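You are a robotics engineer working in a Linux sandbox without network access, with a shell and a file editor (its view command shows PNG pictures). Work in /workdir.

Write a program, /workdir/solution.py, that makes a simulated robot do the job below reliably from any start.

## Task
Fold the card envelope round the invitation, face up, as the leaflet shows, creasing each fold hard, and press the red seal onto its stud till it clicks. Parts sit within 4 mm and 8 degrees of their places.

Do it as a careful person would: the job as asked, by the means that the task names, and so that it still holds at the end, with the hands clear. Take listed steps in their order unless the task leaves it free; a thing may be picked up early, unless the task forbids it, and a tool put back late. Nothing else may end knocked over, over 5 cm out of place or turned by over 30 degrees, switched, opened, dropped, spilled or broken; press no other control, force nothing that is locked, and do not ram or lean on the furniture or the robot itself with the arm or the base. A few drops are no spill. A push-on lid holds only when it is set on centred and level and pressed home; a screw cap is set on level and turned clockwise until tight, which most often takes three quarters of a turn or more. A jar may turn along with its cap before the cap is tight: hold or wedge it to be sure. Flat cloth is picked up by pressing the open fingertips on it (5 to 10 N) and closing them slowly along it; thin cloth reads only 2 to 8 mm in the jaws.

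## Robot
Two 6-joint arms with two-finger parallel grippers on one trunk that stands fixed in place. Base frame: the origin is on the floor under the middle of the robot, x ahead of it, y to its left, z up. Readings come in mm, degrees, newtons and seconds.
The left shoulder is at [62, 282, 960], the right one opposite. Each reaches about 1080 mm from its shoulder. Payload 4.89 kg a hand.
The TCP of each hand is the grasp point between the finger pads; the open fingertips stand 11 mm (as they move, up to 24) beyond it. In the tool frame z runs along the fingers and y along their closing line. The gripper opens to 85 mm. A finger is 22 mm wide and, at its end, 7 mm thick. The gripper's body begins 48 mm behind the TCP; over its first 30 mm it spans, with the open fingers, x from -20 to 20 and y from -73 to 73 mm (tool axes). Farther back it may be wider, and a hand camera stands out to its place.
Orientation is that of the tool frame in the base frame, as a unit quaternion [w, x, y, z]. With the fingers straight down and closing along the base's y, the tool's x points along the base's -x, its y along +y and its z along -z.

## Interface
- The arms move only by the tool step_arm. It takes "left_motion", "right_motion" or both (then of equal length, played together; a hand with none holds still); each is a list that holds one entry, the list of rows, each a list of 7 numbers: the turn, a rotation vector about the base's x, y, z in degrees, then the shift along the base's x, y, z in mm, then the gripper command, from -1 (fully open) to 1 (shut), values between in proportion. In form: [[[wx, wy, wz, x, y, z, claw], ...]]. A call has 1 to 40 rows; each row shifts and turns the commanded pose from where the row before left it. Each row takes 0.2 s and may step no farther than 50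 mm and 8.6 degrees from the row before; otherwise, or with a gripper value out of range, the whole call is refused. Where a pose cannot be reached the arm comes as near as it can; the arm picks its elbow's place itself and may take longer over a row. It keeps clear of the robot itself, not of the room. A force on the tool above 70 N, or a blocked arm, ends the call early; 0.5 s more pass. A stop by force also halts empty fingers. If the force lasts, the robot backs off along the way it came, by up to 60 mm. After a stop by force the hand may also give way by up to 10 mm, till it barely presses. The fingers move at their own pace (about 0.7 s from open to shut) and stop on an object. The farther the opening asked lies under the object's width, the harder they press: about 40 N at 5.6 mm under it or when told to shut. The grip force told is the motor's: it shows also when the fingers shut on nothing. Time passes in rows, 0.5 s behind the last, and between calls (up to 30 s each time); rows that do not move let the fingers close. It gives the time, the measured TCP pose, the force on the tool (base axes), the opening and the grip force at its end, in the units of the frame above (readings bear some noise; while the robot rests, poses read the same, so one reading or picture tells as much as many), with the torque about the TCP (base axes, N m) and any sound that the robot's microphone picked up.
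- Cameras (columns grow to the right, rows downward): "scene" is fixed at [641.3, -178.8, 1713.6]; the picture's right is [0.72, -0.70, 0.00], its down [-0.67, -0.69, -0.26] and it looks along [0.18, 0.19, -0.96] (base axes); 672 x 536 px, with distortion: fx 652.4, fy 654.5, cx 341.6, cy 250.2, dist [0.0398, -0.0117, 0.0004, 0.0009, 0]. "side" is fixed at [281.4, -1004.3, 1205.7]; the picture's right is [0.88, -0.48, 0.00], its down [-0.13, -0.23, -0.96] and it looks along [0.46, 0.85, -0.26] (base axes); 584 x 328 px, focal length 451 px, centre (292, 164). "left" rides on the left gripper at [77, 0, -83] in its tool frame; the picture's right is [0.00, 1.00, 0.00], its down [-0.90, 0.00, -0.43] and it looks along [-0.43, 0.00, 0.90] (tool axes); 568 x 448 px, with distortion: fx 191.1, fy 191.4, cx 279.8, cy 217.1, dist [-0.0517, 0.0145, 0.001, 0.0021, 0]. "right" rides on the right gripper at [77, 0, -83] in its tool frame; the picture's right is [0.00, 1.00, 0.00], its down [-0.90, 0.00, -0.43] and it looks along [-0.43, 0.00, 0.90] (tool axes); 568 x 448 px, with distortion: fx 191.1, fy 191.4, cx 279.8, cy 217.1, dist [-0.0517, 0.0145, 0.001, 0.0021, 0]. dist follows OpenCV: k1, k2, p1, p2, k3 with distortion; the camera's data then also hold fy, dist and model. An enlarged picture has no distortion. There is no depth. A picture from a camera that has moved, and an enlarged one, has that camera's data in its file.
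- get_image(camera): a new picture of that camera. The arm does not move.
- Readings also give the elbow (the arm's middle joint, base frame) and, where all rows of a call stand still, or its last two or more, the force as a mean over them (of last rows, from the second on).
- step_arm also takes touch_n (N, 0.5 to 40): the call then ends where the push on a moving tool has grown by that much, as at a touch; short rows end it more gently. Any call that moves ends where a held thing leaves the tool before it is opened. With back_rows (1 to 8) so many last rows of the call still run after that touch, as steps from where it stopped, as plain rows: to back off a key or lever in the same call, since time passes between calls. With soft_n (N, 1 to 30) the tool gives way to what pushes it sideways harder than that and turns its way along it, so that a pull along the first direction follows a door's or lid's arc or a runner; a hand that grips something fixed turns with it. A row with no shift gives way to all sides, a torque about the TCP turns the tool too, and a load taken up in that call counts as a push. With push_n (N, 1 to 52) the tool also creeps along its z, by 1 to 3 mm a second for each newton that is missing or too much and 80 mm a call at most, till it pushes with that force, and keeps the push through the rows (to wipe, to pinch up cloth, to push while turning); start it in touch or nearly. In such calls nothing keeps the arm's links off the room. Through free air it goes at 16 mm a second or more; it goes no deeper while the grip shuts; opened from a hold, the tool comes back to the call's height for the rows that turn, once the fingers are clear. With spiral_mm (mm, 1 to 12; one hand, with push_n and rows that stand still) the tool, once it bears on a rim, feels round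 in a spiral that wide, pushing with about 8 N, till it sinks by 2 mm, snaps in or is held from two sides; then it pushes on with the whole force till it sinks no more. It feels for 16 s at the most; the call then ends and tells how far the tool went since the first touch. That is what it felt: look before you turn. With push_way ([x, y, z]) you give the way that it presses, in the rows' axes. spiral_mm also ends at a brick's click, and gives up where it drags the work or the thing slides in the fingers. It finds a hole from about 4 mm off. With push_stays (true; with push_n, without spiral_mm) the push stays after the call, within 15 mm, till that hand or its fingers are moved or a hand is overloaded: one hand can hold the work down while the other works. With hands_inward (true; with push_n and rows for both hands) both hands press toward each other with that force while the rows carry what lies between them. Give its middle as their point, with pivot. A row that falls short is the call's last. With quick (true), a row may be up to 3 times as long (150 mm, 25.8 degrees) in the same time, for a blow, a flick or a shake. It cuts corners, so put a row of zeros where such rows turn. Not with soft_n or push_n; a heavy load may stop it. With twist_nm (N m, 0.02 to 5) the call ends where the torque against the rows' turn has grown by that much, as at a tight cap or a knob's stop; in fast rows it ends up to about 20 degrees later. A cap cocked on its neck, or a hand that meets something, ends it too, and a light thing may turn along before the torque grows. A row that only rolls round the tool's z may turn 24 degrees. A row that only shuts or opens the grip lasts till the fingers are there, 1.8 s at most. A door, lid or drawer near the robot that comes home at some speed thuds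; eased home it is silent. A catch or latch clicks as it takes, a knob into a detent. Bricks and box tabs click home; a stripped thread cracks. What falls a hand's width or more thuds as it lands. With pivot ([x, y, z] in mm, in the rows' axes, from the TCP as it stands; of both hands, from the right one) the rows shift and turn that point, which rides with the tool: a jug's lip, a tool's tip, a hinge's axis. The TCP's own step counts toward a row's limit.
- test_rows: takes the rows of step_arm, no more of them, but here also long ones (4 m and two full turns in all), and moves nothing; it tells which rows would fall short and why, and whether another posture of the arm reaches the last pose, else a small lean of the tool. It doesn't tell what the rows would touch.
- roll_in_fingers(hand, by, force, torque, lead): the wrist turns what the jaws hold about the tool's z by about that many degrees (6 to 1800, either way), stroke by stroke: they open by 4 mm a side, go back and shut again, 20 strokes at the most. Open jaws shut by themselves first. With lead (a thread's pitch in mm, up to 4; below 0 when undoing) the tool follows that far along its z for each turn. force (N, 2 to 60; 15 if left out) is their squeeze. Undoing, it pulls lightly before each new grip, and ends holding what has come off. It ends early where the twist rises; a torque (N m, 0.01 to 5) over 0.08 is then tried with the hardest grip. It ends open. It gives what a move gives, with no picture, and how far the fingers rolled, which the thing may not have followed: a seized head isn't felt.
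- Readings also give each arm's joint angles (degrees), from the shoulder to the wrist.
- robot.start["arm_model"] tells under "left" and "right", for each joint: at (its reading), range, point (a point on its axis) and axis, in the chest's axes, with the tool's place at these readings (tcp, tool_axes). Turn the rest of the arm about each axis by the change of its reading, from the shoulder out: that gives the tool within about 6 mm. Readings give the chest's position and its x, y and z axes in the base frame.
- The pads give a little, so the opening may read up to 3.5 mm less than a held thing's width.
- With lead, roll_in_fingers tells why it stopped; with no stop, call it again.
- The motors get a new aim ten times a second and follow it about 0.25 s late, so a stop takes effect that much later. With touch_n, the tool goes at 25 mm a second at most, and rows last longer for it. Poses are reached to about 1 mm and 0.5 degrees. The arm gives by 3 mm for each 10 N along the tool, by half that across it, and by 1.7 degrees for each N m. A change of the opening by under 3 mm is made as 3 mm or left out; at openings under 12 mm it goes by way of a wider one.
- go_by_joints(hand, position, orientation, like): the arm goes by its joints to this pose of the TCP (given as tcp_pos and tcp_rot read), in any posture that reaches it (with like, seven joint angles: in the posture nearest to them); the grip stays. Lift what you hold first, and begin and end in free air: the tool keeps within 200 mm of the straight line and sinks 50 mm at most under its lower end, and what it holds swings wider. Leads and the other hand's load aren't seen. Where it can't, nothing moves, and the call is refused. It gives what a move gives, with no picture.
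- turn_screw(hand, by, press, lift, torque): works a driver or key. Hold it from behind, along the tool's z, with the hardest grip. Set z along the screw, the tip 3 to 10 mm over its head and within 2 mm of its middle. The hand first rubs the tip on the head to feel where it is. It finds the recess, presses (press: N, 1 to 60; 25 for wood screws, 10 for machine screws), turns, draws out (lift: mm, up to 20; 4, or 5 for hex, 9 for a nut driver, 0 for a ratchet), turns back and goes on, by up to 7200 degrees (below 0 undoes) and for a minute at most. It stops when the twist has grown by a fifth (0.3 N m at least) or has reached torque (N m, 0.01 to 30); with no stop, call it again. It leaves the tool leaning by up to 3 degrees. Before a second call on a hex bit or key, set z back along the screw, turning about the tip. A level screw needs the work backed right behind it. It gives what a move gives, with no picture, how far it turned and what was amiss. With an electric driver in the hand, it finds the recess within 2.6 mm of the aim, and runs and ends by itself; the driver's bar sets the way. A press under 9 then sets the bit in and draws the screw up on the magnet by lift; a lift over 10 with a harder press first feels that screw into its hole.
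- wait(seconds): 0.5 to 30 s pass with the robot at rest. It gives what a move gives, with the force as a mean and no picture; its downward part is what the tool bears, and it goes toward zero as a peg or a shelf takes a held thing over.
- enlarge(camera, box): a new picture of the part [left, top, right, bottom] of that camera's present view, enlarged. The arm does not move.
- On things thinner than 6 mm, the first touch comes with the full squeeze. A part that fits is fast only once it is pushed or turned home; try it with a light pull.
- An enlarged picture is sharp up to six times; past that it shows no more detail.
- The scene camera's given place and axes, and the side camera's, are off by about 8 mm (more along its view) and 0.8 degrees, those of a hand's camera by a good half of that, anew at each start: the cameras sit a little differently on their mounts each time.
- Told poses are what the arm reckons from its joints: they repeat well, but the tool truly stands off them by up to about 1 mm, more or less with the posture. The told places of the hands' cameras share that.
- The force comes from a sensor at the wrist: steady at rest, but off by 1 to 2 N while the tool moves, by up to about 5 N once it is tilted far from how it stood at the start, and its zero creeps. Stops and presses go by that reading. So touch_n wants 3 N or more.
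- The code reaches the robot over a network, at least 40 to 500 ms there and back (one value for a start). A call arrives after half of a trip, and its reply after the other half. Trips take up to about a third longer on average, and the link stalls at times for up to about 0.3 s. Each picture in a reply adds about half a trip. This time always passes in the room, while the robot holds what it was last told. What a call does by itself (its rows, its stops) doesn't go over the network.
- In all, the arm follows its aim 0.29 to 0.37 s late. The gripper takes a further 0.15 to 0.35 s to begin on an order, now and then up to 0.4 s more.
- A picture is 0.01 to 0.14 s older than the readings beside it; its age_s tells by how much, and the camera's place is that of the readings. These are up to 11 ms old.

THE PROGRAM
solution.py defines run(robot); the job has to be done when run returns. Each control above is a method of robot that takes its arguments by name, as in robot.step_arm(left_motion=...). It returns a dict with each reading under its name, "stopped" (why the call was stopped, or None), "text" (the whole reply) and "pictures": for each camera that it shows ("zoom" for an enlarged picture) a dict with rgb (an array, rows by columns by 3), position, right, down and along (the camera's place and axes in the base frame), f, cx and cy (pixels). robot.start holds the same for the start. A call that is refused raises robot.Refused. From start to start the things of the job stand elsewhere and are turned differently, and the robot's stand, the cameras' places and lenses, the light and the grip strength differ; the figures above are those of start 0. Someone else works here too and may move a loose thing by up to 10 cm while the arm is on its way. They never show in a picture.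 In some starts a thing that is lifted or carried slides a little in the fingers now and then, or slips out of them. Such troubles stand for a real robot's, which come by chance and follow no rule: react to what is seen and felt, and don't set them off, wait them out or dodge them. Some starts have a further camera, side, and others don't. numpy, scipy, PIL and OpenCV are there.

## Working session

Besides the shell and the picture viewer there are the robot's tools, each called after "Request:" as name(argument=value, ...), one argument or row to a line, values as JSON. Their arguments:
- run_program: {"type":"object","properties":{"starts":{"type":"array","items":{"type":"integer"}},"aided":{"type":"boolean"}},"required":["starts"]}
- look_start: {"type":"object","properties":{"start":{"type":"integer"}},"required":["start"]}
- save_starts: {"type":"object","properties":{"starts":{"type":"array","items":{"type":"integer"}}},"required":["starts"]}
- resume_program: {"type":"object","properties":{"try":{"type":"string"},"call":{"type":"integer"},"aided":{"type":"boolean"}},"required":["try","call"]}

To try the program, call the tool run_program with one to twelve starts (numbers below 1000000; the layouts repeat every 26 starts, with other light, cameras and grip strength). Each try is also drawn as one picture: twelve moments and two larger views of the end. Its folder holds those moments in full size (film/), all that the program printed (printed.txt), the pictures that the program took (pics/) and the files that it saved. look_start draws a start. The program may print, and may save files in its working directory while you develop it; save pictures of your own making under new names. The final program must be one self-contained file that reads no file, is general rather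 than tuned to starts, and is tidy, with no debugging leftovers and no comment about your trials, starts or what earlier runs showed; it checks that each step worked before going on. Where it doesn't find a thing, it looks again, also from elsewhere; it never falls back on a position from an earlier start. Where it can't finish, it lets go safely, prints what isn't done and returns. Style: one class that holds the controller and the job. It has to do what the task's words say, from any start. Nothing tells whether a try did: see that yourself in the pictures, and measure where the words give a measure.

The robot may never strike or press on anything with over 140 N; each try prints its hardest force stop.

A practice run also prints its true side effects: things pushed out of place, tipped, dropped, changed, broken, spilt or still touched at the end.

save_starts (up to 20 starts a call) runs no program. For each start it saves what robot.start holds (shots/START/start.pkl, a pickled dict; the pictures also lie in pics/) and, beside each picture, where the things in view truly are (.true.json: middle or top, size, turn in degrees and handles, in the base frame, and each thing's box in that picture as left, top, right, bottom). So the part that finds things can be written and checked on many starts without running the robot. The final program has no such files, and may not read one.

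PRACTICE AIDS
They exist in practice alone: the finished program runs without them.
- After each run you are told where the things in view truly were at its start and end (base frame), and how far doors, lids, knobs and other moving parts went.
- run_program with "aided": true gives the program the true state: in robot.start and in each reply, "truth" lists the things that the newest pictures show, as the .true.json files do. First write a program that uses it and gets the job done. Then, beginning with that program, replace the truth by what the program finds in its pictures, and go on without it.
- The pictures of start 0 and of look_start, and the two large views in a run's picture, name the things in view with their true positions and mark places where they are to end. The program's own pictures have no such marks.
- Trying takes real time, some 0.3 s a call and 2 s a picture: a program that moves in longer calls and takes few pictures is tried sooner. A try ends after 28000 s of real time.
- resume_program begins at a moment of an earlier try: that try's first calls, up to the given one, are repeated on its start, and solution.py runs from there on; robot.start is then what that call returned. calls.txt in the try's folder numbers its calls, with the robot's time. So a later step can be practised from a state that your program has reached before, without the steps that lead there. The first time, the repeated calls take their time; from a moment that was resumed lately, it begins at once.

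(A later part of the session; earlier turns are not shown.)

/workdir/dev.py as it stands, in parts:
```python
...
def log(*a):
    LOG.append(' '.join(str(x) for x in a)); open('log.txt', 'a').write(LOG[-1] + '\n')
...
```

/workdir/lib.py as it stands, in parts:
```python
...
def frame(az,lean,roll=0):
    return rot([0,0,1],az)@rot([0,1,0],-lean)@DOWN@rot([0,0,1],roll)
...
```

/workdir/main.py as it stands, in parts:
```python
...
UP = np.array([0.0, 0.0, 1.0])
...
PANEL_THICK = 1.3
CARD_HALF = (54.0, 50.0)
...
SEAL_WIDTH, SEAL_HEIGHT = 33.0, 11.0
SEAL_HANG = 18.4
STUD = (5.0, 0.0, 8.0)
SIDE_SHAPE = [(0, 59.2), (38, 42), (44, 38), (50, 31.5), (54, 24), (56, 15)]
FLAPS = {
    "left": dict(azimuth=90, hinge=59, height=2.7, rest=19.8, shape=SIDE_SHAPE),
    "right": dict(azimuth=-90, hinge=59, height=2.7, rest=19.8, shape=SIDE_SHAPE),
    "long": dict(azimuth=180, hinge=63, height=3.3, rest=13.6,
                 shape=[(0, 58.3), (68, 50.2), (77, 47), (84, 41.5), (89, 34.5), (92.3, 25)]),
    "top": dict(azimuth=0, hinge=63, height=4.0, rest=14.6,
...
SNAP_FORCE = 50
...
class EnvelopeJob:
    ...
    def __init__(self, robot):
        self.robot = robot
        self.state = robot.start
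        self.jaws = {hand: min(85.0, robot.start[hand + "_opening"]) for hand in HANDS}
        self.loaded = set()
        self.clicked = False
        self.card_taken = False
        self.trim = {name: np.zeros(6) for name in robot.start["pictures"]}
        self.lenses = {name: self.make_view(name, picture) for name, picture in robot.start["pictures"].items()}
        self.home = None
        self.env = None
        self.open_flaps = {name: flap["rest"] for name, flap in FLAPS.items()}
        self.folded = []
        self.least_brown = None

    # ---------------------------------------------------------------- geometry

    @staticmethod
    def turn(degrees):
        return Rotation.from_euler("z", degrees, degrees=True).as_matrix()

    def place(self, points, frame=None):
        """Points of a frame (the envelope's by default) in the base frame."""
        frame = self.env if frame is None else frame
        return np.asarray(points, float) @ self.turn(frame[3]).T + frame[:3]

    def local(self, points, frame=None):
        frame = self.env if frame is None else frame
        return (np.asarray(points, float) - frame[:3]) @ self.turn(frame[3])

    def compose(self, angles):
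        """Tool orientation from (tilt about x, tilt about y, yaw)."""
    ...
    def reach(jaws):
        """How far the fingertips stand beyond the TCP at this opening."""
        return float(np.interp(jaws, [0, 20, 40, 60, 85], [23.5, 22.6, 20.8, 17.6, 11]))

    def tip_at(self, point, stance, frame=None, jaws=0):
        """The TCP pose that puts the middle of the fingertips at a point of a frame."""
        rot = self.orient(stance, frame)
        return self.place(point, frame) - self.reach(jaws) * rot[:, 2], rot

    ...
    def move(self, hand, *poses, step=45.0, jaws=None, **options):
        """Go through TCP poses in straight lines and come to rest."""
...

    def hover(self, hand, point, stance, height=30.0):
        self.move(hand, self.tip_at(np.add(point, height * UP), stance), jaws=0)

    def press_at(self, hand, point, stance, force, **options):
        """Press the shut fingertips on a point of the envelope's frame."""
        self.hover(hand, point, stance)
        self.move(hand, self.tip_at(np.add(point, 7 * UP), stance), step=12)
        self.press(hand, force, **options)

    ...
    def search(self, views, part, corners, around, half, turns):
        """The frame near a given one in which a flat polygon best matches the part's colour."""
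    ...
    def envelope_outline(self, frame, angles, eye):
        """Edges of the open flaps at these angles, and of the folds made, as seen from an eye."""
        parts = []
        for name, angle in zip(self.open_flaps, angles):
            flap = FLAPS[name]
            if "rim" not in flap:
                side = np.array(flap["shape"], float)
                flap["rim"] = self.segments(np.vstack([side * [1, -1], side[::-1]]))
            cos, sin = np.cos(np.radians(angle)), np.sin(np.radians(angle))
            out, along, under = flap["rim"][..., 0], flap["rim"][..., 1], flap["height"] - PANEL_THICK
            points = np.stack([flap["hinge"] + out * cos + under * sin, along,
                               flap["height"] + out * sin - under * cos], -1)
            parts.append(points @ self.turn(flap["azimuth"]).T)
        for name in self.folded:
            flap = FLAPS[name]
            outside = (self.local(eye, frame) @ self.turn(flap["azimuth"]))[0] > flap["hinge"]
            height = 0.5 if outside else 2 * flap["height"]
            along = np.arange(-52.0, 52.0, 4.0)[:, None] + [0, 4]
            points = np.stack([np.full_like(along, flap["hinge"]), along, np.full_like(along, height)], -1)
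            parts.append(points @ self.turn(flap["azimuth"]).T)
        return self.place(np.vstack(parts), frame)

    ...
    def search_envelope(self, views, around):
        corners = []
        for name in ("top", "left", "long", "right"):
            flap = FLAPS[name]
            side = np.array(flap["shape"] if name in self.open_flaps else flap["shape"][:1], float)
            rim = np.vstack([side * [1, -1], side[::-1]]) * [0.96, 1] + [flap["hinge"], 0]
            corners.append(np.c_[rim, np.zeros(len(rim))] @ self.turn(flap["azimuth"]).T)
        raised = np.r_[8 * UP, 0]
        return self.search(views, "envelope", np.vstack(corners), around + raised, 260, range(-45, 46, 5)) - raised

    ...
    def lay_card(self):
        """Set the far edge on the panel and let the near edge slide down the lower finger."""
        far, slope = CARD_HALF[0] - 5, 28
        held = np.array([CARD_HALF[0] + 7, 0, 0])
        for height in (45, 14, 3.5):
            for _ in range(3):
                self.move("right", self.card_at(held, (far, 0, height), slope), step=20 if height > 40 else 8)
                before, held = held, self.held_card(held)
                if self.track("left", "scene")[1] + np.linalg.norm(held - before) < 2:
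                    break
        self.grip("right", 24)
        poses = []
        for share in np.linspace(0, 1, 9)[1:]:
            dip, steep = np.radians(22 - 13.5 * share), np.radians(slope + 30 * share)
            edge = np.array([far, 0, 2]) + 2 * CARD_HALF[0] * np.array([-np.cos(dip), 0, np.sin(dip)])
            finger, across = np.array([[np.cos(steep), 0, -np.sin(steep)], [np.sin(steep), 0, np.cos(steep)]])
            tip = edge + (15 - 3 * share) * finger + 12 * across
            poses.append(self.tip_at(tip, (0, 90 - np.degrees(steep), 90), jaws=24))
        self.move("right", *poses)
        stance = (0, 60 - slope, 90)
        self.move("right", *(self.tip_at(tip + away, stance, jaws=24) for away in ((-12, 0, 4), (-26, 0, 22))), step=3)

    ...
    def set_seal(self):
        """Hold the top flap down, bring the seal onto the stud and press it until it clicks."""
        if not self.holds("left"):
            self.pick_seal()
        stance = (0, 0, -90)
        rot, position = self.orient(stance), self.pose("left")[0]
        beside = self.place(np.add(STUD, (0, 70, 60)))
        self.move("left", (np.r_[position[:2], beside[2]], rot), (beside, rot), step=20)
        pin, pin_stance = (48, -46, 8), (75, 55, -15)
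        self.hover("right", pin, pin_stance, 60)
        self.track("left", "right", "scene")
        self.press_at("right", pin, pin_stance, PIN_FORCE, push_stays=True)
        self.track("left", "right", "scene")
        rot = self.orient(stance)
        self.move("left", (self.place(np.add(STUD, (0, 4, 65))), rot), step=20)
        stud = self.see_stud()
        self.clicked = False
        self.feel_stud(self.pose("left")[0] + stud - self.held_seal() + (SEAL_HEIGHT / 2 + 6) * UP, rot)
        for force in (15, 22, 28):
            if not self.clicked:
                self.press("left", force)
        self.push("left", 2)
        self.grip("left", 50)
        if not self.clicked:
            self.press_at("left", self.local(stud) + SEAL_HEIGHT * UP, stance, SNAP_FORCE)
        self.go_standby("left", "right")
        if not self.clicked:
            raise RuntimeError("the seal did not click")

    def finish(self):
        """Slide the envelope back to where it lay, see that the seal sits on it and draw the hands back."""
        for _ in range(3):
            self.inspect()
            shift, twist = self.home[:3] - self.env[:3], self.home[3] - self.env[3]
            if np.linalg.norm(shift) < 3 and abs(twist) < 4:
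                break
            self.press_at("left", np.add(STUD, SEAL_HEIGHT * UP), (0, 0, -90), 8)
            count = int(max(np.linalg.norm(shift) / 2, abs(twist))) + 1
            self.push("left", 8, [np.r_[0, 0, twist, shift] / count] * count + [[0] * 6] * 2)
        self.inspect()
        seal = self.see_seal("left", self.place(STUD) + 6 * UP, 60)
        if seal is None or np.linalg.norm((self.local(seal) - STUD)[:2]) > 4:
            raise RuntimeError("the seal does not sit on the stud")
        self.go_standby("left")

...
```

```bash
cd /workdir; for s in 24 5 6 7 8 9 10 11; do echo "--- $s"; grep -E "card offset|!!!!|right touch|right grip 0 [1-9]" runs/025_start$s/log.txt | cut -c1-120;  awk '/===== press the seal/{f=1} f' runs/025_start$s/log.txt | grep -E "push|snap|stud|held|=====|!!" | grep -v "right push"| cut -c1-100 | head -32; done
```

```text
--- 24
[39] right grip 0 1.6 29.9
[67] card offset [-0.8  0.5 -0.3] true [-1.  0.  1.  0.]
[220] ===== press the seal on t=380
[248] stud 79 [4.5 1.3 8. ] [823.9  84.6 758.5] true [825.   82.3 758. ]
[250] held seal [ -0.1  -0.1 -17.9]
[255] left push 6 tcp [ 8.4  0.7 34.5] F [-1.1 -0.1  6.1]
[261] left push 6 tcp [ 4.6  1.2 34.6] F [-0.9  0.2  5.7]
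[265] left push 6 tcp [ 4.4 -0.4 34.5] F [-1.2  0.1  5.6]
[271] left push 6 tcp [ 4.4  3.3 34.3] F [-0.2  0.1  5.5]
[277] left push 6 tcp [ 2.5  1.  34.4] F [-0.7  0.   5.3]
[283] left push 6 tcp [ 6.6  0.9 34.5] F [-1.   0.5  5.7]
[286] left push 6 tcp [ 3.1 -0.7 34.3] F [-0.6  0.6  5.6]
[292] left push 6 tcp [ 3.   3.8 34.4] F [-1.4  0.2  7.3]
[297] left push 6 tcp [ 6.2 -0.7 33.3] F [-0.6  0.   5.6]
   >> [298] heard: snap
[298] left push 15 tcp [ 6.  -0.8 32.4] F [-3.2  1.4 13.5]
[299] left push 2 tcp [ 5.9 -0.8 32.5] F [ 1.1 -0.1  2.5]
[304] ===== check the sealed envelope t=513
[311] left push 8 tcp [ 5.7 -0.5 42.3] F [-2.5  1.1 11.7]
[312] left push 8 tcp [ 0.6 -2.7 42.1] F [3.3 0.5 7.3]
--- 5
[39] right grip 0 1.6 35.9
[67] card offset [ 1.1 -0.5 -0.1] true [ 1. -1.  1.  0.]
[220] ===== press the seal on t=394
[248] stud 79 [3.5 2.1 8. ] [829.1  50.3 758.8] true [831.  49. 758.]
[250] held seal [ -0.   -0.4 -18.6]
[254] left push 6 tcp [ 7.6  2.7 35. ] F [-1.9 -0.5  5.6]
[260] left push 6 tcp [ 4.1  1.9 35.1] F [-1.7  0.2  7.3]
[266] left push 6 tcp [ 4.2  1.  34.1] F [ 0.4 -0.2  5.3]
[267] left push 15 tcp [ 4.7  1.  33.9] F [-0.1 -0.4 15.3]
   >> [268] heard: snap
[268] left push 22 tcp [ 5.   0.9 32.7] F [-1.6 -0.1 20.8]
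[269] left push 2 tcp [ 4.5  1.  33. ] F [ 3.4 -1.9  1.4]
[274] ===== check the sealed envelope t=484
[281] left push 8 tcp [ 5.5  0.2 42.2] F [-2.5  0.9  8.3]
[282] left push 8 tcp [ 0.9 -2.6 42.2] F [2.2 0.9 7.8]
--- 6
[40] right grip 0 1.6 31.7
[68] card offset [-0.2  0.1  0.1] true [0. 0. 1. 0.]
[221] ===== press the seal on t=381
[250] stud 80 [5.4 0.1 8. ] [830.3  53.2 758.6] true [831.   53.7 758. ]
[252] held seal [  0.2   0.2 -19.1]
[257] left push 6 tcp [ 9.1 -0.4 35.7] F [-0.4  0.2  5.5]
[263] left push 6 tcp [ 5.4 -0.3 34.8] F [ 0.9 -0.6  4.7]
[264] left push 15 tcp [ 6.3 -0.6 34.5] F [-0.3 -1.4 14.4]
[265] left push 22 tcp [ 6.5 -0.6 34.2] F [-3.1  0.  23.3]
   >> [266] heard: snap
[266] left push 28 tcp [ 6.3 -0.7 33.6] F [-3.7 -0.1 28.8]
[267] left push 2 tcp [ 5.8 -0.3 33.7] F [ 3.4 -2.6  2.1]
[272] ===== check the sealed envelope t=462
[279] left push 8 tcp [ 5.4 -0.3 42. ] F [-1.2 -0.5  7.4]
[280] left push 8 tcp [-0.2 -2.5 42. ] F [3.1 0.3 7.2]
--- 7
[39] right grip 0 1.6 24.0
[67] card offset [-0.8  0.5 -0.2] true [-1.  1.  1.  0.]
[220] ===== press the seal on t=450
[249] stud 80 [5.4 0.6 8. ] [823.2  20.2 758.6] true [824.  20. 758.]
[251] held seal [ -0.2   0.2 -18.9]
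[256] left push 6 tcp [ 9.6  1.  35.4] F [-1.   0.2  3.7]
[260] left push 6 tcp [ 5.5 -0.2 34.4] F [-1.5  0.7  5.9]
[261] left push 15 tcp [ 6.3 -0.3 34.1] F [-4.  -0.4 14.6]
   >> [262] heard: snap
[262] left push 22 tcp [ 6.  -0.3 33.1] F [-6.4  0.5 21.7]
[263] left push 2 tcp [ 6.2  0.  33.2] F [-1.7 -2.5  2.8]
[268] ===== check the sealed envelope t=542
[275] left push 8 tcp [ 5.1  0.1 42.2] F [-1.2 -0.3  1.4]
[276] left push 8 tcp [ 5.2 -0.  42.1] F [-2.5  0.3  8.3]
[277] left push 8 tcp [-3.2 -0.3 42.2] F [1.7 0.2 7.4]
--- 8
[39] right grip 0 1.6 28.3
[67] card offset [ 0.9  0.4 -0.2] true [1. 0. 1. 0.]
[220] ===== press the seal on t=341
[248] stud 79 [ 6.1 -0.1  8. ] [829.2  76.4 758.8] true [829.  76. 758.]
[250] held seal [  0.1   0.5 -19.6]
[255] left push 6 tcp [10.3 -0.6 36. ] F [-0.8  0.8  6.1]
[261] left push 6 tcp [ 5.2 -0.6 35.3] F [-1.2  1.7  5.7]
[262] left push 15 tcp [ 5.4 -0.6 35.2] F [-3.9  2.5 15.1]
[263] left push 22 tcp [ 5.5 -0.6 35.1] F [-3.5  2.8 21.6]
[264] left push 28 tcp [ 6.2 -1.  34.8] F [-4.8  3.1 26.9]
[265] left push 2 tcp [ 5.4 -0.9 35.3] F [-0.6  1.6  2.7]
   >> [270] heard: snap
[270] left push 50 tcp [ 6.2  0.2 42.3] F [-12.6   5.1  41.8]
[271] left push 50 tcp [ 7.  -0.5 42.2] F [-11.9   2.8  50.3]
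[275] ===== check the sealed envelope t=420
[282] left push 8 tcp [ 4.5 -0.8 42.6] F [-2.1  1.7  8.7]
[283] left push 8 tcp [-0.2 -2.4 42.7] F [2.4 1.8 7.5]
[291] left push 8 tcp [ 5.3  0.6 42.4] F [-3.2  1.  10.2]
[292] left push 8 tcp [ 4.8  0.1 42.4] F [-0.4  2.   8. ]
[300] left push 8 tcp [ 5.1  0.4 42.6] F [-2.5  1.5 10.2]
[301] left push 8 tcp [ 4.7  0.4 42.6] F [-1.3  0.7  9.2]
--- 9
[39] right grip 0 1.6 30.7
[67] card offset [ 2.1 -0.4 -0. ] true [ 2. -1.  1.  0.]
[231] !!!! the seal has moved
[220] ===== press the seal on t=340
[231] !!!! the seal has moved
[233] ===== press the seal on t=363
[260] stud 84 [4.8 1.6 8. ] [817.5  25.7 758.8] true [819.  25. 758.]
[262] held seal [  0.1   0.1 -19.3]
[267] left push 6 tcp [ 9.1  1.4 35.3] F [-1.3  0.6  7.2]
[270] left push 6 tcp [ 4.9  1.3 35.4] F [-0.7  0.4  4.1]
[276] left push 6 tcp [ 5.4 -0.  34.5] F [-0.7  0.   7.2]
[277] left push 15 tcp [ 5.5 -0.1 34.4] F [-0.3 -0.5 15.8]
[278] left push 22 tcp [ 5.7 -0.1 34.3] F [-2.4  0.3 21.2]
   >> [279] heard: snap
[279] left push 28 tcp [ 5.5 -0.  32.9] F [-5.1  1.5 26.8]
[280] left push 2 tcp [ 4.8  0.1 33. ] F [ 2.  -1.3  1.9]
[285] ===== check the sealed envelope t=436
[292] left push 8 tcp [ 5.4  0.5 42.1] F [-2.1  0.7 10.2]
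[293] left push 8 tcp [ 3.8  0.7 42.2] F [1.4 1.  7.7]
--- 10
[39] right grip 0 1.6 32.2
[67] card offset [ 0.  -0.5 -0.3] true [ 0. -1.  1.  0.]
[220] ===== press the seal on t=347
[248] stud 79 [4.4 2.9 8. ] [824.9  23.4 758.7] true [826.  22. 758.]
[250] held seal [ -0.3   1.6 -18.5]
[255] left push 6 tcp [ 8.5  1.3 35.3] F [0.  0.2 6.7]
[258] left push 6 tcp [ 5.1  0.5 34.5] F [ 1.2 -1.4  4.8]
[259] left push 15 tcp [ 5.4  0.5 34.3] F [ 0.9 -1.  14.8]
[260] left push 22 tcp [ 6.2  0.3 34.1] F [-0.3 -0.2 21.6]
   >> [261] heard: snap
[261] left push 28 tcp [ 6.   0.3 33. ] F [-1.3  0.2 25.1]
[262] left push 2 tcp [ 5.6  0.5 33.1] F [ 3.9 -1.7  2.3]
[267] ===== check the sealed envelope t=416
[274] left push 8 tcp [ 5.4 -0.4 41.9] F [-2.4  1.6  9.3]
[275] left push 8 tcp [-1.2 -1.4 42. ] F [3.6 1.  8.2]
--- 11
[39] right grip 0 1.6 24.2
[67] card offset [4.2 0.8 0.4] true [5. 1. 1. 0.]
[83] card offset [1.1 0.7 0.4] true [1. 1. 1. 0.]
[236] ===== press the seal on t=379
[265] stud 82 [5.1 2.7 8. ] [828.1  38.  758.8] true [828.   34.9 758. ]
[267] held seal [ -0.1  -0.1 -19.1]
[272] left push 6 tcp [ 9.1  2.6 35.6] F [-0.9  0.5  6.8]
[276] left push 6 tcp [ 4.9  2.9 35.8] F [-1.2  0.3  5.1]
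[279] left push 6 tcp [ 6.1  1.  34.7] F [-0.3  0.   7.1]
[280] left push 15 tcp [ 6.4  0.9 34.5] F [-1.5 -0.3 15.5]
[281] left push 22 tcp [ 6.6  0.7 34.5] F [-3.1  0.4 21.2]
   >> [282] heard: snap
[282] left push 28 tcp [ 6.6  0.7 33.6] F [-4.4  1.2 26.2]
[283] left push 2 tcp [ 6.4  1.  33.7] F [ 2.6 -1.9  1.6]
[288] ===== check the sealed envelope t=456
[295] left push 8 tcp [ 4.8  0.1 42.2] F [-2.1  0.8  9.2]
[296] left push 8 tcp [-2.4 -2.  42.1] F [0.7 0.7 7. ]
```

View /workdir/runs/025_start9/film.png

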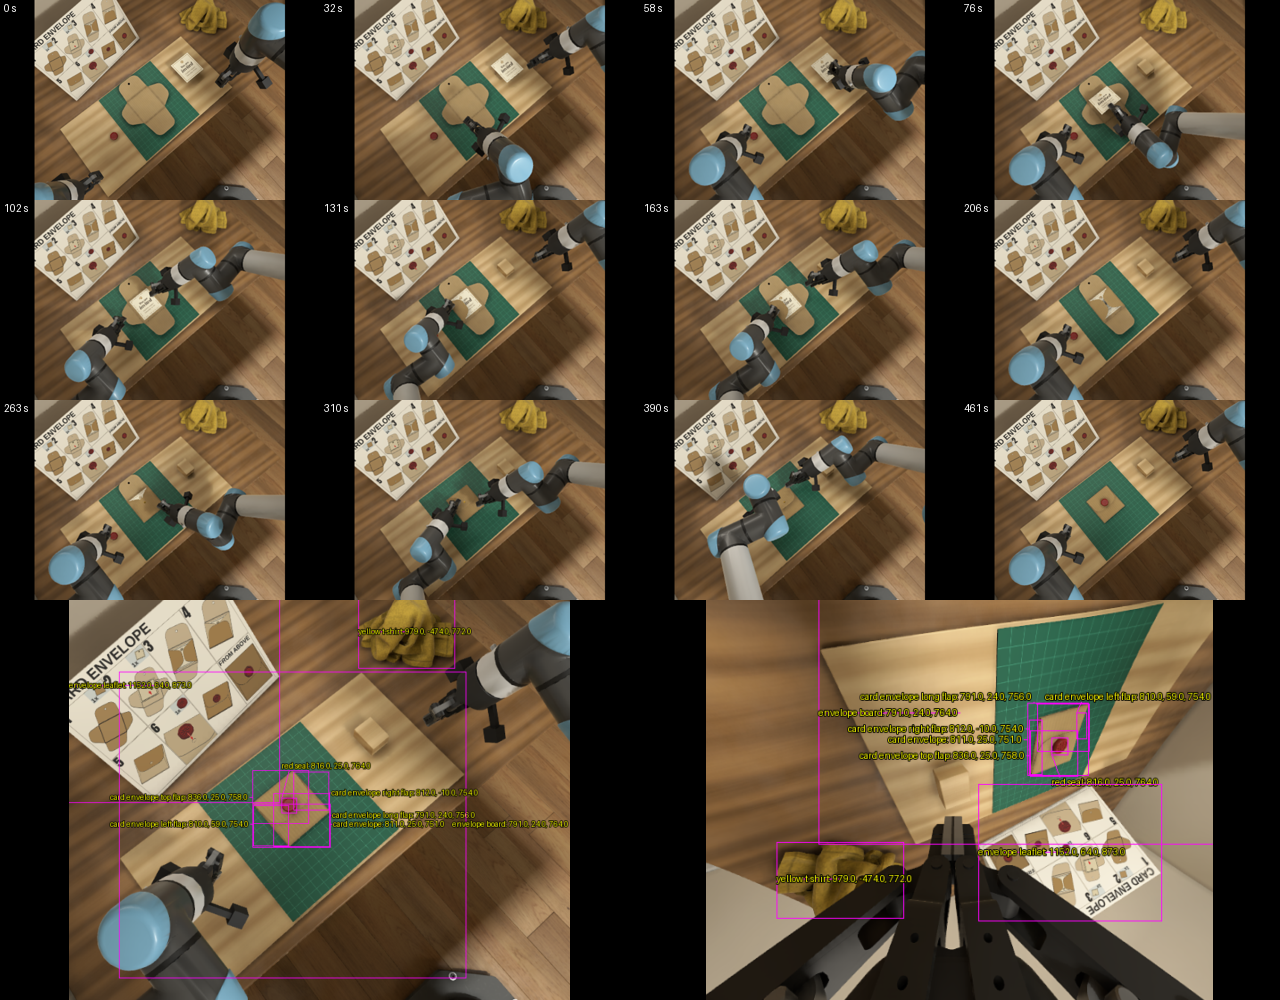

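```bash
cd /workdir; for s in 24 5 6 7 8 9 10 11; do echo "--- $s"; grep -E "fit card [0-9]+l,[0-9]+s \[[0-9.]+ +-?[0-9.]+ +-?[0-9.]+ ?\]" runs/025_start$s/log.txt | sed 's/.*s \(\[[^]]*\]\) true.*/\1/' | tr '\n' ' '; echo; grep brown runs/025_start$s/log.txt | sed 's/\] brown//' | cut -c1-150 | tail -6; done; grep -B12 -A8 '!!!!' runs/025_start9/log.txt | cut -c1-150
```

```text
--- 24
[62.9  0.7  0.5] [63.3  0.7  0.5] [63.   0.9  0.4] [62.6  0.9  0.5] 
[67 0.28 (42, 0) le20 lo14 ri20 to15 card [-1.  0.  1.  0.] drift [ 0.2  0.  -0.  -0. ]
[67 0.60 (85, 0) le20 lo14 ri20 to15 card [-1.  0.  1.  0.] drift [ 0.2  0.  -0.  -0. ]
[105 0.70 (0, 14) le171 lo15 ri20 to15 card [-1.  0.  1.  0.] drift [ 0.3  2.  -0.  -0.2]
[143 0.68 (0, -14) le171 lo15 ri171 to16 card [0. 1. 1. 0.] drift [ 2.1  1.9 -0.   0.1]
[182 0.71 (-30, 0) le178 lo178 ri178 to16 card [-1.  0.  1.  0.] drift [ 2.2  2.4 -0.   0.2]
[220 0.69 (42, 0) le178 lo178 ri178 to175 card [-1.  1.  1. -1.] drift [ 5.2  2.5  0.  -0.5]
--- 5
[64.2 -0.5 -0.1] [64.4 -0.2 -0.1] [63.4 -0.5 -0.2] [63.8 -0.6 -0.2] 
[67 0.26 (42, 0) le20 lo14 ri20 to15 card [ 1. -1.  1.  0.] drift [ 0.3  0.2 -0.   0.1]
[67 0.55 (85, 0) le20 lo14 ri20 to15 card [ 1. -1.  1.  0.] drift [ 0.3  0.2 -0.   0.1]
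[105 0.65 (0, 14) le171 lo15 ri20 to15 card [ 1. -1.  1.  0.] drift [ 2.5  1.3 -0.  -0.2]
[143 0.64 (0, -14) le171 lo15 ri171 to16 card [1. 0. 1. 0.] drift [ 4.5 -0.1 -0.   0.2]
[182 0.66 (-30, 0) le178 lo178 ri178 to16 card [ 1. -1.  1.  0.] drift [ 3.3  0.2 -0.   0. ]
[220 0.65 (42, 0) le178 lo178 ri178 to175 card [ 1. -1.  1.  0.] drift [ 5.4  1.4 -0.  -0.4]
--- 6
[63.7  0.2  0.1] [63.7  0.2  0.2] [62.9  0.2 -0. ] [63.1  0.4  0.1] 
[68 0.32 (42, 0) le20 lo14 ri20 to15 card [0. 0. 1. 0.] drift [ 0.  -0.1 -0.   0. ]
[68 0.65 (85, 0) le20 lo14 ri20 to15 card [0. 0. 1. 0.] drift [ 0.  -0.1 -0.   0. ]
[106 0.75 (0, 14) le171 lo15 ri20 to15 card [-1.  0.  1.  0.] drift [-0.1  1.  -0.  -0.4]
[144 0.72 (0, -14) le171 lo15 ri171 to16 card [0. 0. 1. 0.] drift [ 1.9  0.4 -0.  -0. ]
[183 0.75 (-30, 0) le178 lo178 ri178 to16 card [-1.  0.  1.  0.] drift [ 2.7  1.3 -0.  -0.2]
[221 0.75 (42, 0) le178 lo178 ri178 to175 card [ 0. -1.  1.  0.] drift [ 5.5  2.2 -0.  -0.7]
--- 7
[64.  -0.3  0.1] [63.8  0.   0.2] [63.4  0.   0. ] [63.5  0.1 -0. ] 
[67 0.24 (42, 0) le20 lo14 ri20 to15 card [-1.  1.  1.  0.] drift [ 0.1 -0.  -0.   0. ]
[67 0.56 (85, 0) le20 lo14 ri20 to15 card [-1.  1.  1.  0.] drift [ 0.1 -0.  -0.   0. ]
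[105 0.66 (0, 14) le171 lo15 ri20 to15 card [-1.  0.  1. -1.] drift [ 1.6  1.3 -0.  -0.5]
[143 0.63 (0, -14) le171 lo15 ri171 to16 card [-1.  0.  1.  0.] drift [ 3.8  1.1 -0.  -0. ]
[182 0.66 (-30, 0) le178 lo178 ri178 to16 card [-1.  0.  1.  0.] drift [ 5.8  1.3 -0.  -0.2]
[220 0.65 (42, 0) le178 lo178 ri178 to175 card [-1.  1.  1. -1.] drift [ 8.7  0.5 -0.  -0.4]
--- 8
[64.3 -0.2 -0.9] [64.1 -0.2 -0.8] [64.3 -0.4 -0.9] [63.8 -0.4 -0.9] 
[67 0.25 (42, 0) le20 lo14 ri20 to15 card [1. 0. 1. 0.] drift [ 0.1  0.  -0.   0. ]
[67 0.53 (85, 0) le20 lo14 ri20 to15 card [1. 0. 1. 0.] drift [ 0.1  0.  -0.   0. ]
[105 0.63 (0, 14) le171 lo15 ri20 to15 card [ 1.  0.  1. -1.] drift [ 1.7  2.1 -0.   0.1]
[143 0.61 (0, -14) le171 lo15 ri171 to16 card [1. 0. 1. 0.] drift [ 4.1  1.9 -0.   0.5]
[182 0.64 (-30, 0) le178 lo178 ri178 to16 card [1. 0. 1. 0.] drift [ 3.9  1.1 -0.   0.4]
[220 0.62 (42, 0) le178 lo178 ri178 to175 card [1. 1. 1. 0.] drift [ 6.3  2.  -0.  -0.2]
--- 9
[65.7 -0.7  0. ] [65.7 -0.7  0. ] [65.2 -0.8 -0.1] [65.2 -0.5  0. ] 
[67 0.30 (42, 0) le20 lo14 ri20 to15 card [ 2. -1.  1.  0.] drift [-0.   0.1 -0.   0. ]
[67 0.59 (85, 0) le20 lo14 ri20 to15 card [ 2. -1.  1.  0.] drift [-0.   0.1 -0.   0. ]
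[105 0.68 (0, 14) le171 lo15 ri20 to15 card [ 2. -1.  1.  0.] drift [ 0.1  0.9 -0.  -0.5]
[143 0.67 (0, -14) le171 lo15 ri171 to16 card [ 2. -1.  1.  0.] drift [ 2.2 -1.2 -0.  -0.6]
[182 0.68 (-30, 0) le178 lo178 ri178 to16 card [2. 0. 1. 0.] drift [ 3.5 -0.9 -0.  -0.5]
[220 0.69 (42, 0) le178 lo178 ri178 to175 card [ 2. -1.  1.  0.] drift [ 4.2 -0.6 -0.  -1. ]
--- 10
[63.3 -0.2 -0.8] [63.5 -0.2 -0.8] [63.3 -0.4 -0.9] [63.1 -0.5 -0.8] 
[67 0.21 (42, 0) le20 lo14 ri20 to15 card [ 0. -1.  1.  0.] drift [ 0.2 -0.  -0.   0. ]
[67 0.60 (85, 0) le20 lo14 ri20 to15 card [ 0. -1.  1.  0.] drift [ 0.2 -0.  -0.   0. ]
[105 0.70 (0, 14) le171 lo15 ri20 to15 card [ 0.  0.  1. -1.] drift [ 2.   0.7 -0.  -0.4]
[143 0.68 (0, -14) le171 lo15 ri171 to16 card [ 0. -1.  1.  0.] drift [ 4.1 -0.1 -0.   0.2]
[182 0.71 (-30, 0) le178 lo178 ri178 to16 card [-1. -1.  1.  0.] drift [ 4.3 -0.1 -0.   0.3]
[220 0.69 (42, 0) le178 lo178 ri178 to175 card [ 0.  0.  1. -1.] drift [ 6.8  0.1 -0.  -0.2]
--- 11
[68.7  0.1  0.2] [68.8  0.4  0.2] [68.8  0.2  0.1] [69.   0.3  0.1] 
[83 0.28 (42, 0) le20 lo14 ri21 to15 card [1. 1. 1. 0.] drift [ 0.4 -0.4 -0.  -0. ]
[83 0.59 (85, 0) le20 lo14 ri21 to15 card [1. 1. 1. 0.] drift [ 0.4 -0.4 -0.  -0. ]
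[121 0.68 (0, 14) le171 lo15 ri21 to15 card [1. 1. 1. 0.] drift [ 2.   1.1 -0.  -0.4]
[159 0.66 (0, -14) le171 lo15 ri171 to16 card [1. 1. 1. 0.] drift [ 3.4 -0.7 -0.  -0.4]
[198 0.68 (-30, 0) le178 lo178 ri178 to16 card [1. 0. 1. 0.] drift [ 4.9 -0.5 -0.  -0.5]
[236 0.68 (42, 0) le178 lo178 ri178 to175 card [0. 1. 1. 0.] drift [ 7.3 -0.  -0.  -1.5]
[206] left push 35 tcp [ 43.2 -22.1  27.3] F [-5.6  1.1 29.8]
[210] left push 35 tcp [42.9 11.1 27.1] F [-4.3 -1.3 31.5]
[214] left push 35 tcp [42.7 44.2 27.4] F [-2.   0.7 30.8]
[220] fit envelope 067l,068s [812.4  24.  750.8  -0. ] err [-1.6 -1.   0.8 -0. ] ang [] true le178 lo178 ri178 to175 hits [100  53] 1.00 0.1s
[220] brown 0.69 (42, 0) le178 lo178 ri178 to175 card [ 2. -1.  1.  0.] drift [ 4.2 -0.6 -0.  -1. ]
[220] ===== press the seal on t=340
[223] seal 69 scene [785.6 215.5 754.3] true [786. 215. 753.] 0
[225] seal 70 left [785.8 215.4 754.3] true [786. 215. 753.] 0
[227] seal 71 left [785.6 215.3 754.3] true [786. 215. 753.] 0
   >> [229] stopped in row 14 (left hand): the force on the tool changed by as much as was asked; the commanded pose now lies on the row's line, as fa
[229] left touch  tcp [-26.1 190.7  17.1] F [-0.2  0.6  1. ]
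[231] seal 72 left None true [804. 289. 753.] 0
[231] !!!! the seal has moved
[233] ===== press the seal on t=363
[236] seal 73 scene None true [804. 289. 753.] 0
[237] seal 74 left [804.9 288.  754.3] true [804. 289. 753.] 0
[239] seal 75 left [804.4 288.3 754.3] true [804. 289. 753.] 0
[241] seal 76 left [804.3 288.4 754.3] true [804. 289. 753.] 0
   >> [243] stopped in row 14 (left hand): the force on the tool changed by as much as was asked; the commanded pose now lies on the row's line, as fa
[243] left touch  tcp [ -7.4 264.7  17. ] F [-0.4 -0.1  1.3]
[245] seal 77 left [804.5 287.5 754.9] true [804. 289. 753.] 0
```

```bash
cd /workdir; python3 - <<'E'
s=open('main.py').read()
def rep(a,b,n=1):
    global s
    assert s.count(a)==n,(s.count(a),a); s=s.replace(a,b)
rep('STUD = (5.0, 0.0, 8.0)','STUD = (5.0, 0.0, 6.5)')
rep('(SEAL_HEIGHT / 2 + 6) * UP','(SEAL_HEIGHT / 2 + 7.5) * UP')
rep('np.add(STUD, (0, 4, 65))','np.add(STUD, (0, 4, 66))')
rep('self.press_at("left", self.local(stud) + SEAL_HEIGHT * UP, stance, SNAP_FORCE)','self.press_at("left", self.local(stud) + (SEAL_HEIGHT + 3) * UP, stance, SNAP_FORCE)')
rep('self.place(STUD) + 6 * UP, 60','self.place(STUD) + 7.5 * UP, 60')
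rep('''    def hover(self, hand, point, stance, height=30.0):
        self.move(hand, self.tip_at(np.add(point, height * UP), stance), jaws=0)

    def press_at(self, hand, point, stance, force, **options):
        """Press the shut fingertips on a point of the envelope's frame."""
        self.hover(hand, point, stance)
        self.move(hand, self.tip_at(np.add(point, 7 * UP), stance), step=12)
''','''    def hover(self, hand, point, stance, height=30.0, jaws=0):
        self.move(hand, self.tip_at(np.add(point, height * UP), stance, jaws=jaws), jaws=jaws)

    def press_at(self, hand, point, stance, force, jaws=0, **options):
        """Press the fingertips on a point of the envelope's frame."""
        self.hover(hand, point, stance, jaws=jaws)
        self.move(hand, self.tip_at(np.add(point, 7 * UP), stance, jaws=jaws), step=12)
''')
rep('''            self.press_at("left", np.add(STUD, SEAL_HEIGHT * UP), (0, 0, -90), 8)
''','''            self.hover("left", STUD, (0, 0, 0), 70, jaws=60)
            self.press_at("left", STUD, (0, 0, 0), 8, jaws=60)
''')
rep('''        poses = []
        for share in np.linspace(0, 1, 9)[1:]:
''','''        poses, overlap = [], self.reach(0) + CARD_HALF[0] + 1 - held[0]
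        for share in np.linspace(0, 1, 9)[1:]:
''')
rep("tip = edge + (15 - 3 * share) * finger","tip = edge + overlap * (1 - 0.2 * share) * finger")
rep('''            if "rim" not in flap:
                side = np.array(flap["shape"], float)
                flap["rim"] = self.segments(np.vstack([side * [1, -1], side[::-1]]))
''','')
rep('''out, along, under = flap["rim"][..., 0], flap["rim"][..., 1], flap["height"] - PANEL_THICK''','''out, along, under = self.rims[name][..., 0], self.rims[name][..., 1], flap["height"] - PANEL_THICK''')
rep('''        self.folded = []
        self.least_brown''','''        self.rims = {name: self.segments(self.mirrored(flap["shape"])) for name, flap in FLAPS.items()}
        self.folded = []
        self.least_brown''')
rep('''    @staticmethod
    def segments(''','''    @staticmethod
    def mirrored(half):
        """A flap's corners from those of its left half."""
        return np.vstack([np.multiply(half, [1.0, -1.0]), half[::-1]])

    @staticmethod
    def segments(''')
rep('''            side = np.array(flap["shape"] if name in self.open_flaps else flap["shape"][:1], float)
            rim = np.vstack([side * [1, -1], side[::-1]]) * [0.96, 1] + [flap["hinge"], 0]
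''','''            rim = self.mirrored(flap["shape"] if name in self.open_flaps else flap["shape"][:1])
            rim = rim * [0.96, 1] + [flap["hinge"], 0]
''')
open('main.py','w').write(s)
E
cat main.py dev.py > solution.py; python3 -c "import solution"
cat > summ.py <<'E'
import sys,glob,re
for d in sorted(glob.glob(f'runs/{sys.argv[1]}_*')):
    L=open(d+'/log.txt').read(); P=open(d+'/printed.txt').read().strip().split('\n')
    held=re.findall(r'fit card \d+l,\d+s \[ *([\d.]+) +(-?[\d.]+) +(-?[\d.]+) *\]',L)
    print(d[5:],'|',' / '.join(P)[-300:])
    print('    held',[h[0] for h in held],held[-1:] ,'off',re.findall(r'card offset (\[.*?\]|None)',L),'seal',re.findall(r'held seal (\[.*?\])',L),'probes',len(re.findall(r'left push 6',L)),'snap',re.findall(r'snap.*\n.*push (\d+)',L),'drags',len(re.findall(r'push 8',L)))
    for l in L.split('\n'):
        if '>>' in l and not re.search('as was asked|heard: snap',l): print('    ',l[:200])
E
python3 summ.py 025
```

```text
025_start10 | The envelope is folded and sealed.
    held ['63.3', '63.5', '63.3', '63.1'] [('63.1', '-0.5', '-0.8')] off ['[ 0.  -0.5 -0.3]'] seal ['[ -0.3   1.6 -18.5]'] probes 2 snap ['28'] drags 2
025_start11 | The envelope is folded and sealed.
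    held ['68.7', '68.8', '68.8', '69.'] [('69.', '0.3', '0.1')] off ['[4.2 0.8 0.4]', '[1.1 0.7 0.4]'] seal ['[ -0.1  -0.1 -19.1]'] probes 3 snap ['28'] drags 2
025_start24 | The envelope is folded and sealed.
    held ['62.9', '63.3', '63.', '62.6'] [('62.6', '0.9', '0.5')] off ['[-0.8  0.5 -0.3]'] seal ['[ -0.1  -0.1 -17.9]'] probes 9 snap ['15'] drags 2
025_start5 | The envelope is folded and sealed.
    held ['64.2', '64.4', '63.4', '63.8'] [('63.8', '-0.6', '-0.2')] off ['[ 1.1 -0.5 -0.1]'] seal ['[ -0.   -0.4 -18.6]'] probes 3 snap ['22'] drags 2
025_start6 | The envelope is folded and sealed.
    held ['63.7', '63.7', '62.9', '63.1'] [('63.1', '0.4', '0.1')] off ['[-0.2  0.1  0.1]'] seal ['[  0.2   0.2 -19.1]'] probes 2 snap ['28'] drags 2
025_start7 | The envelope is folded and sealed.
    held ['64.', '63.8', '63.4', '63.5'] [('63.5', '0.1', '-0.')] off ['[-0.8  0.5 -0.2]'] seal ['[ -0.2   0.2 -18.9]'] probes 2 snap ['22'] drags 3
025_start8 | The envelope is folded and sealed.
    held ['64.3', '64.1', '64.3', '63.8'] [('63.8', '-0.4', '-0.9')] off ['[ 0.9  0.4 -0.2]'] seal ['[  0.1   0.5 -19.6]'] probes 2 snap ['50'] drags 6
025_start9 | press the seal on: the seal has moved / The envelope is folded and sealed.
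    held ['65.7', '65.7', '65.2', '65.2'] [('65.2', '-0.5', '0.')] off ['[ 2.1 -0.4 -0. ]'] seal ['[  0.1   0.1 -19.3]'] probes 3 snap ['28'] drags 2
```

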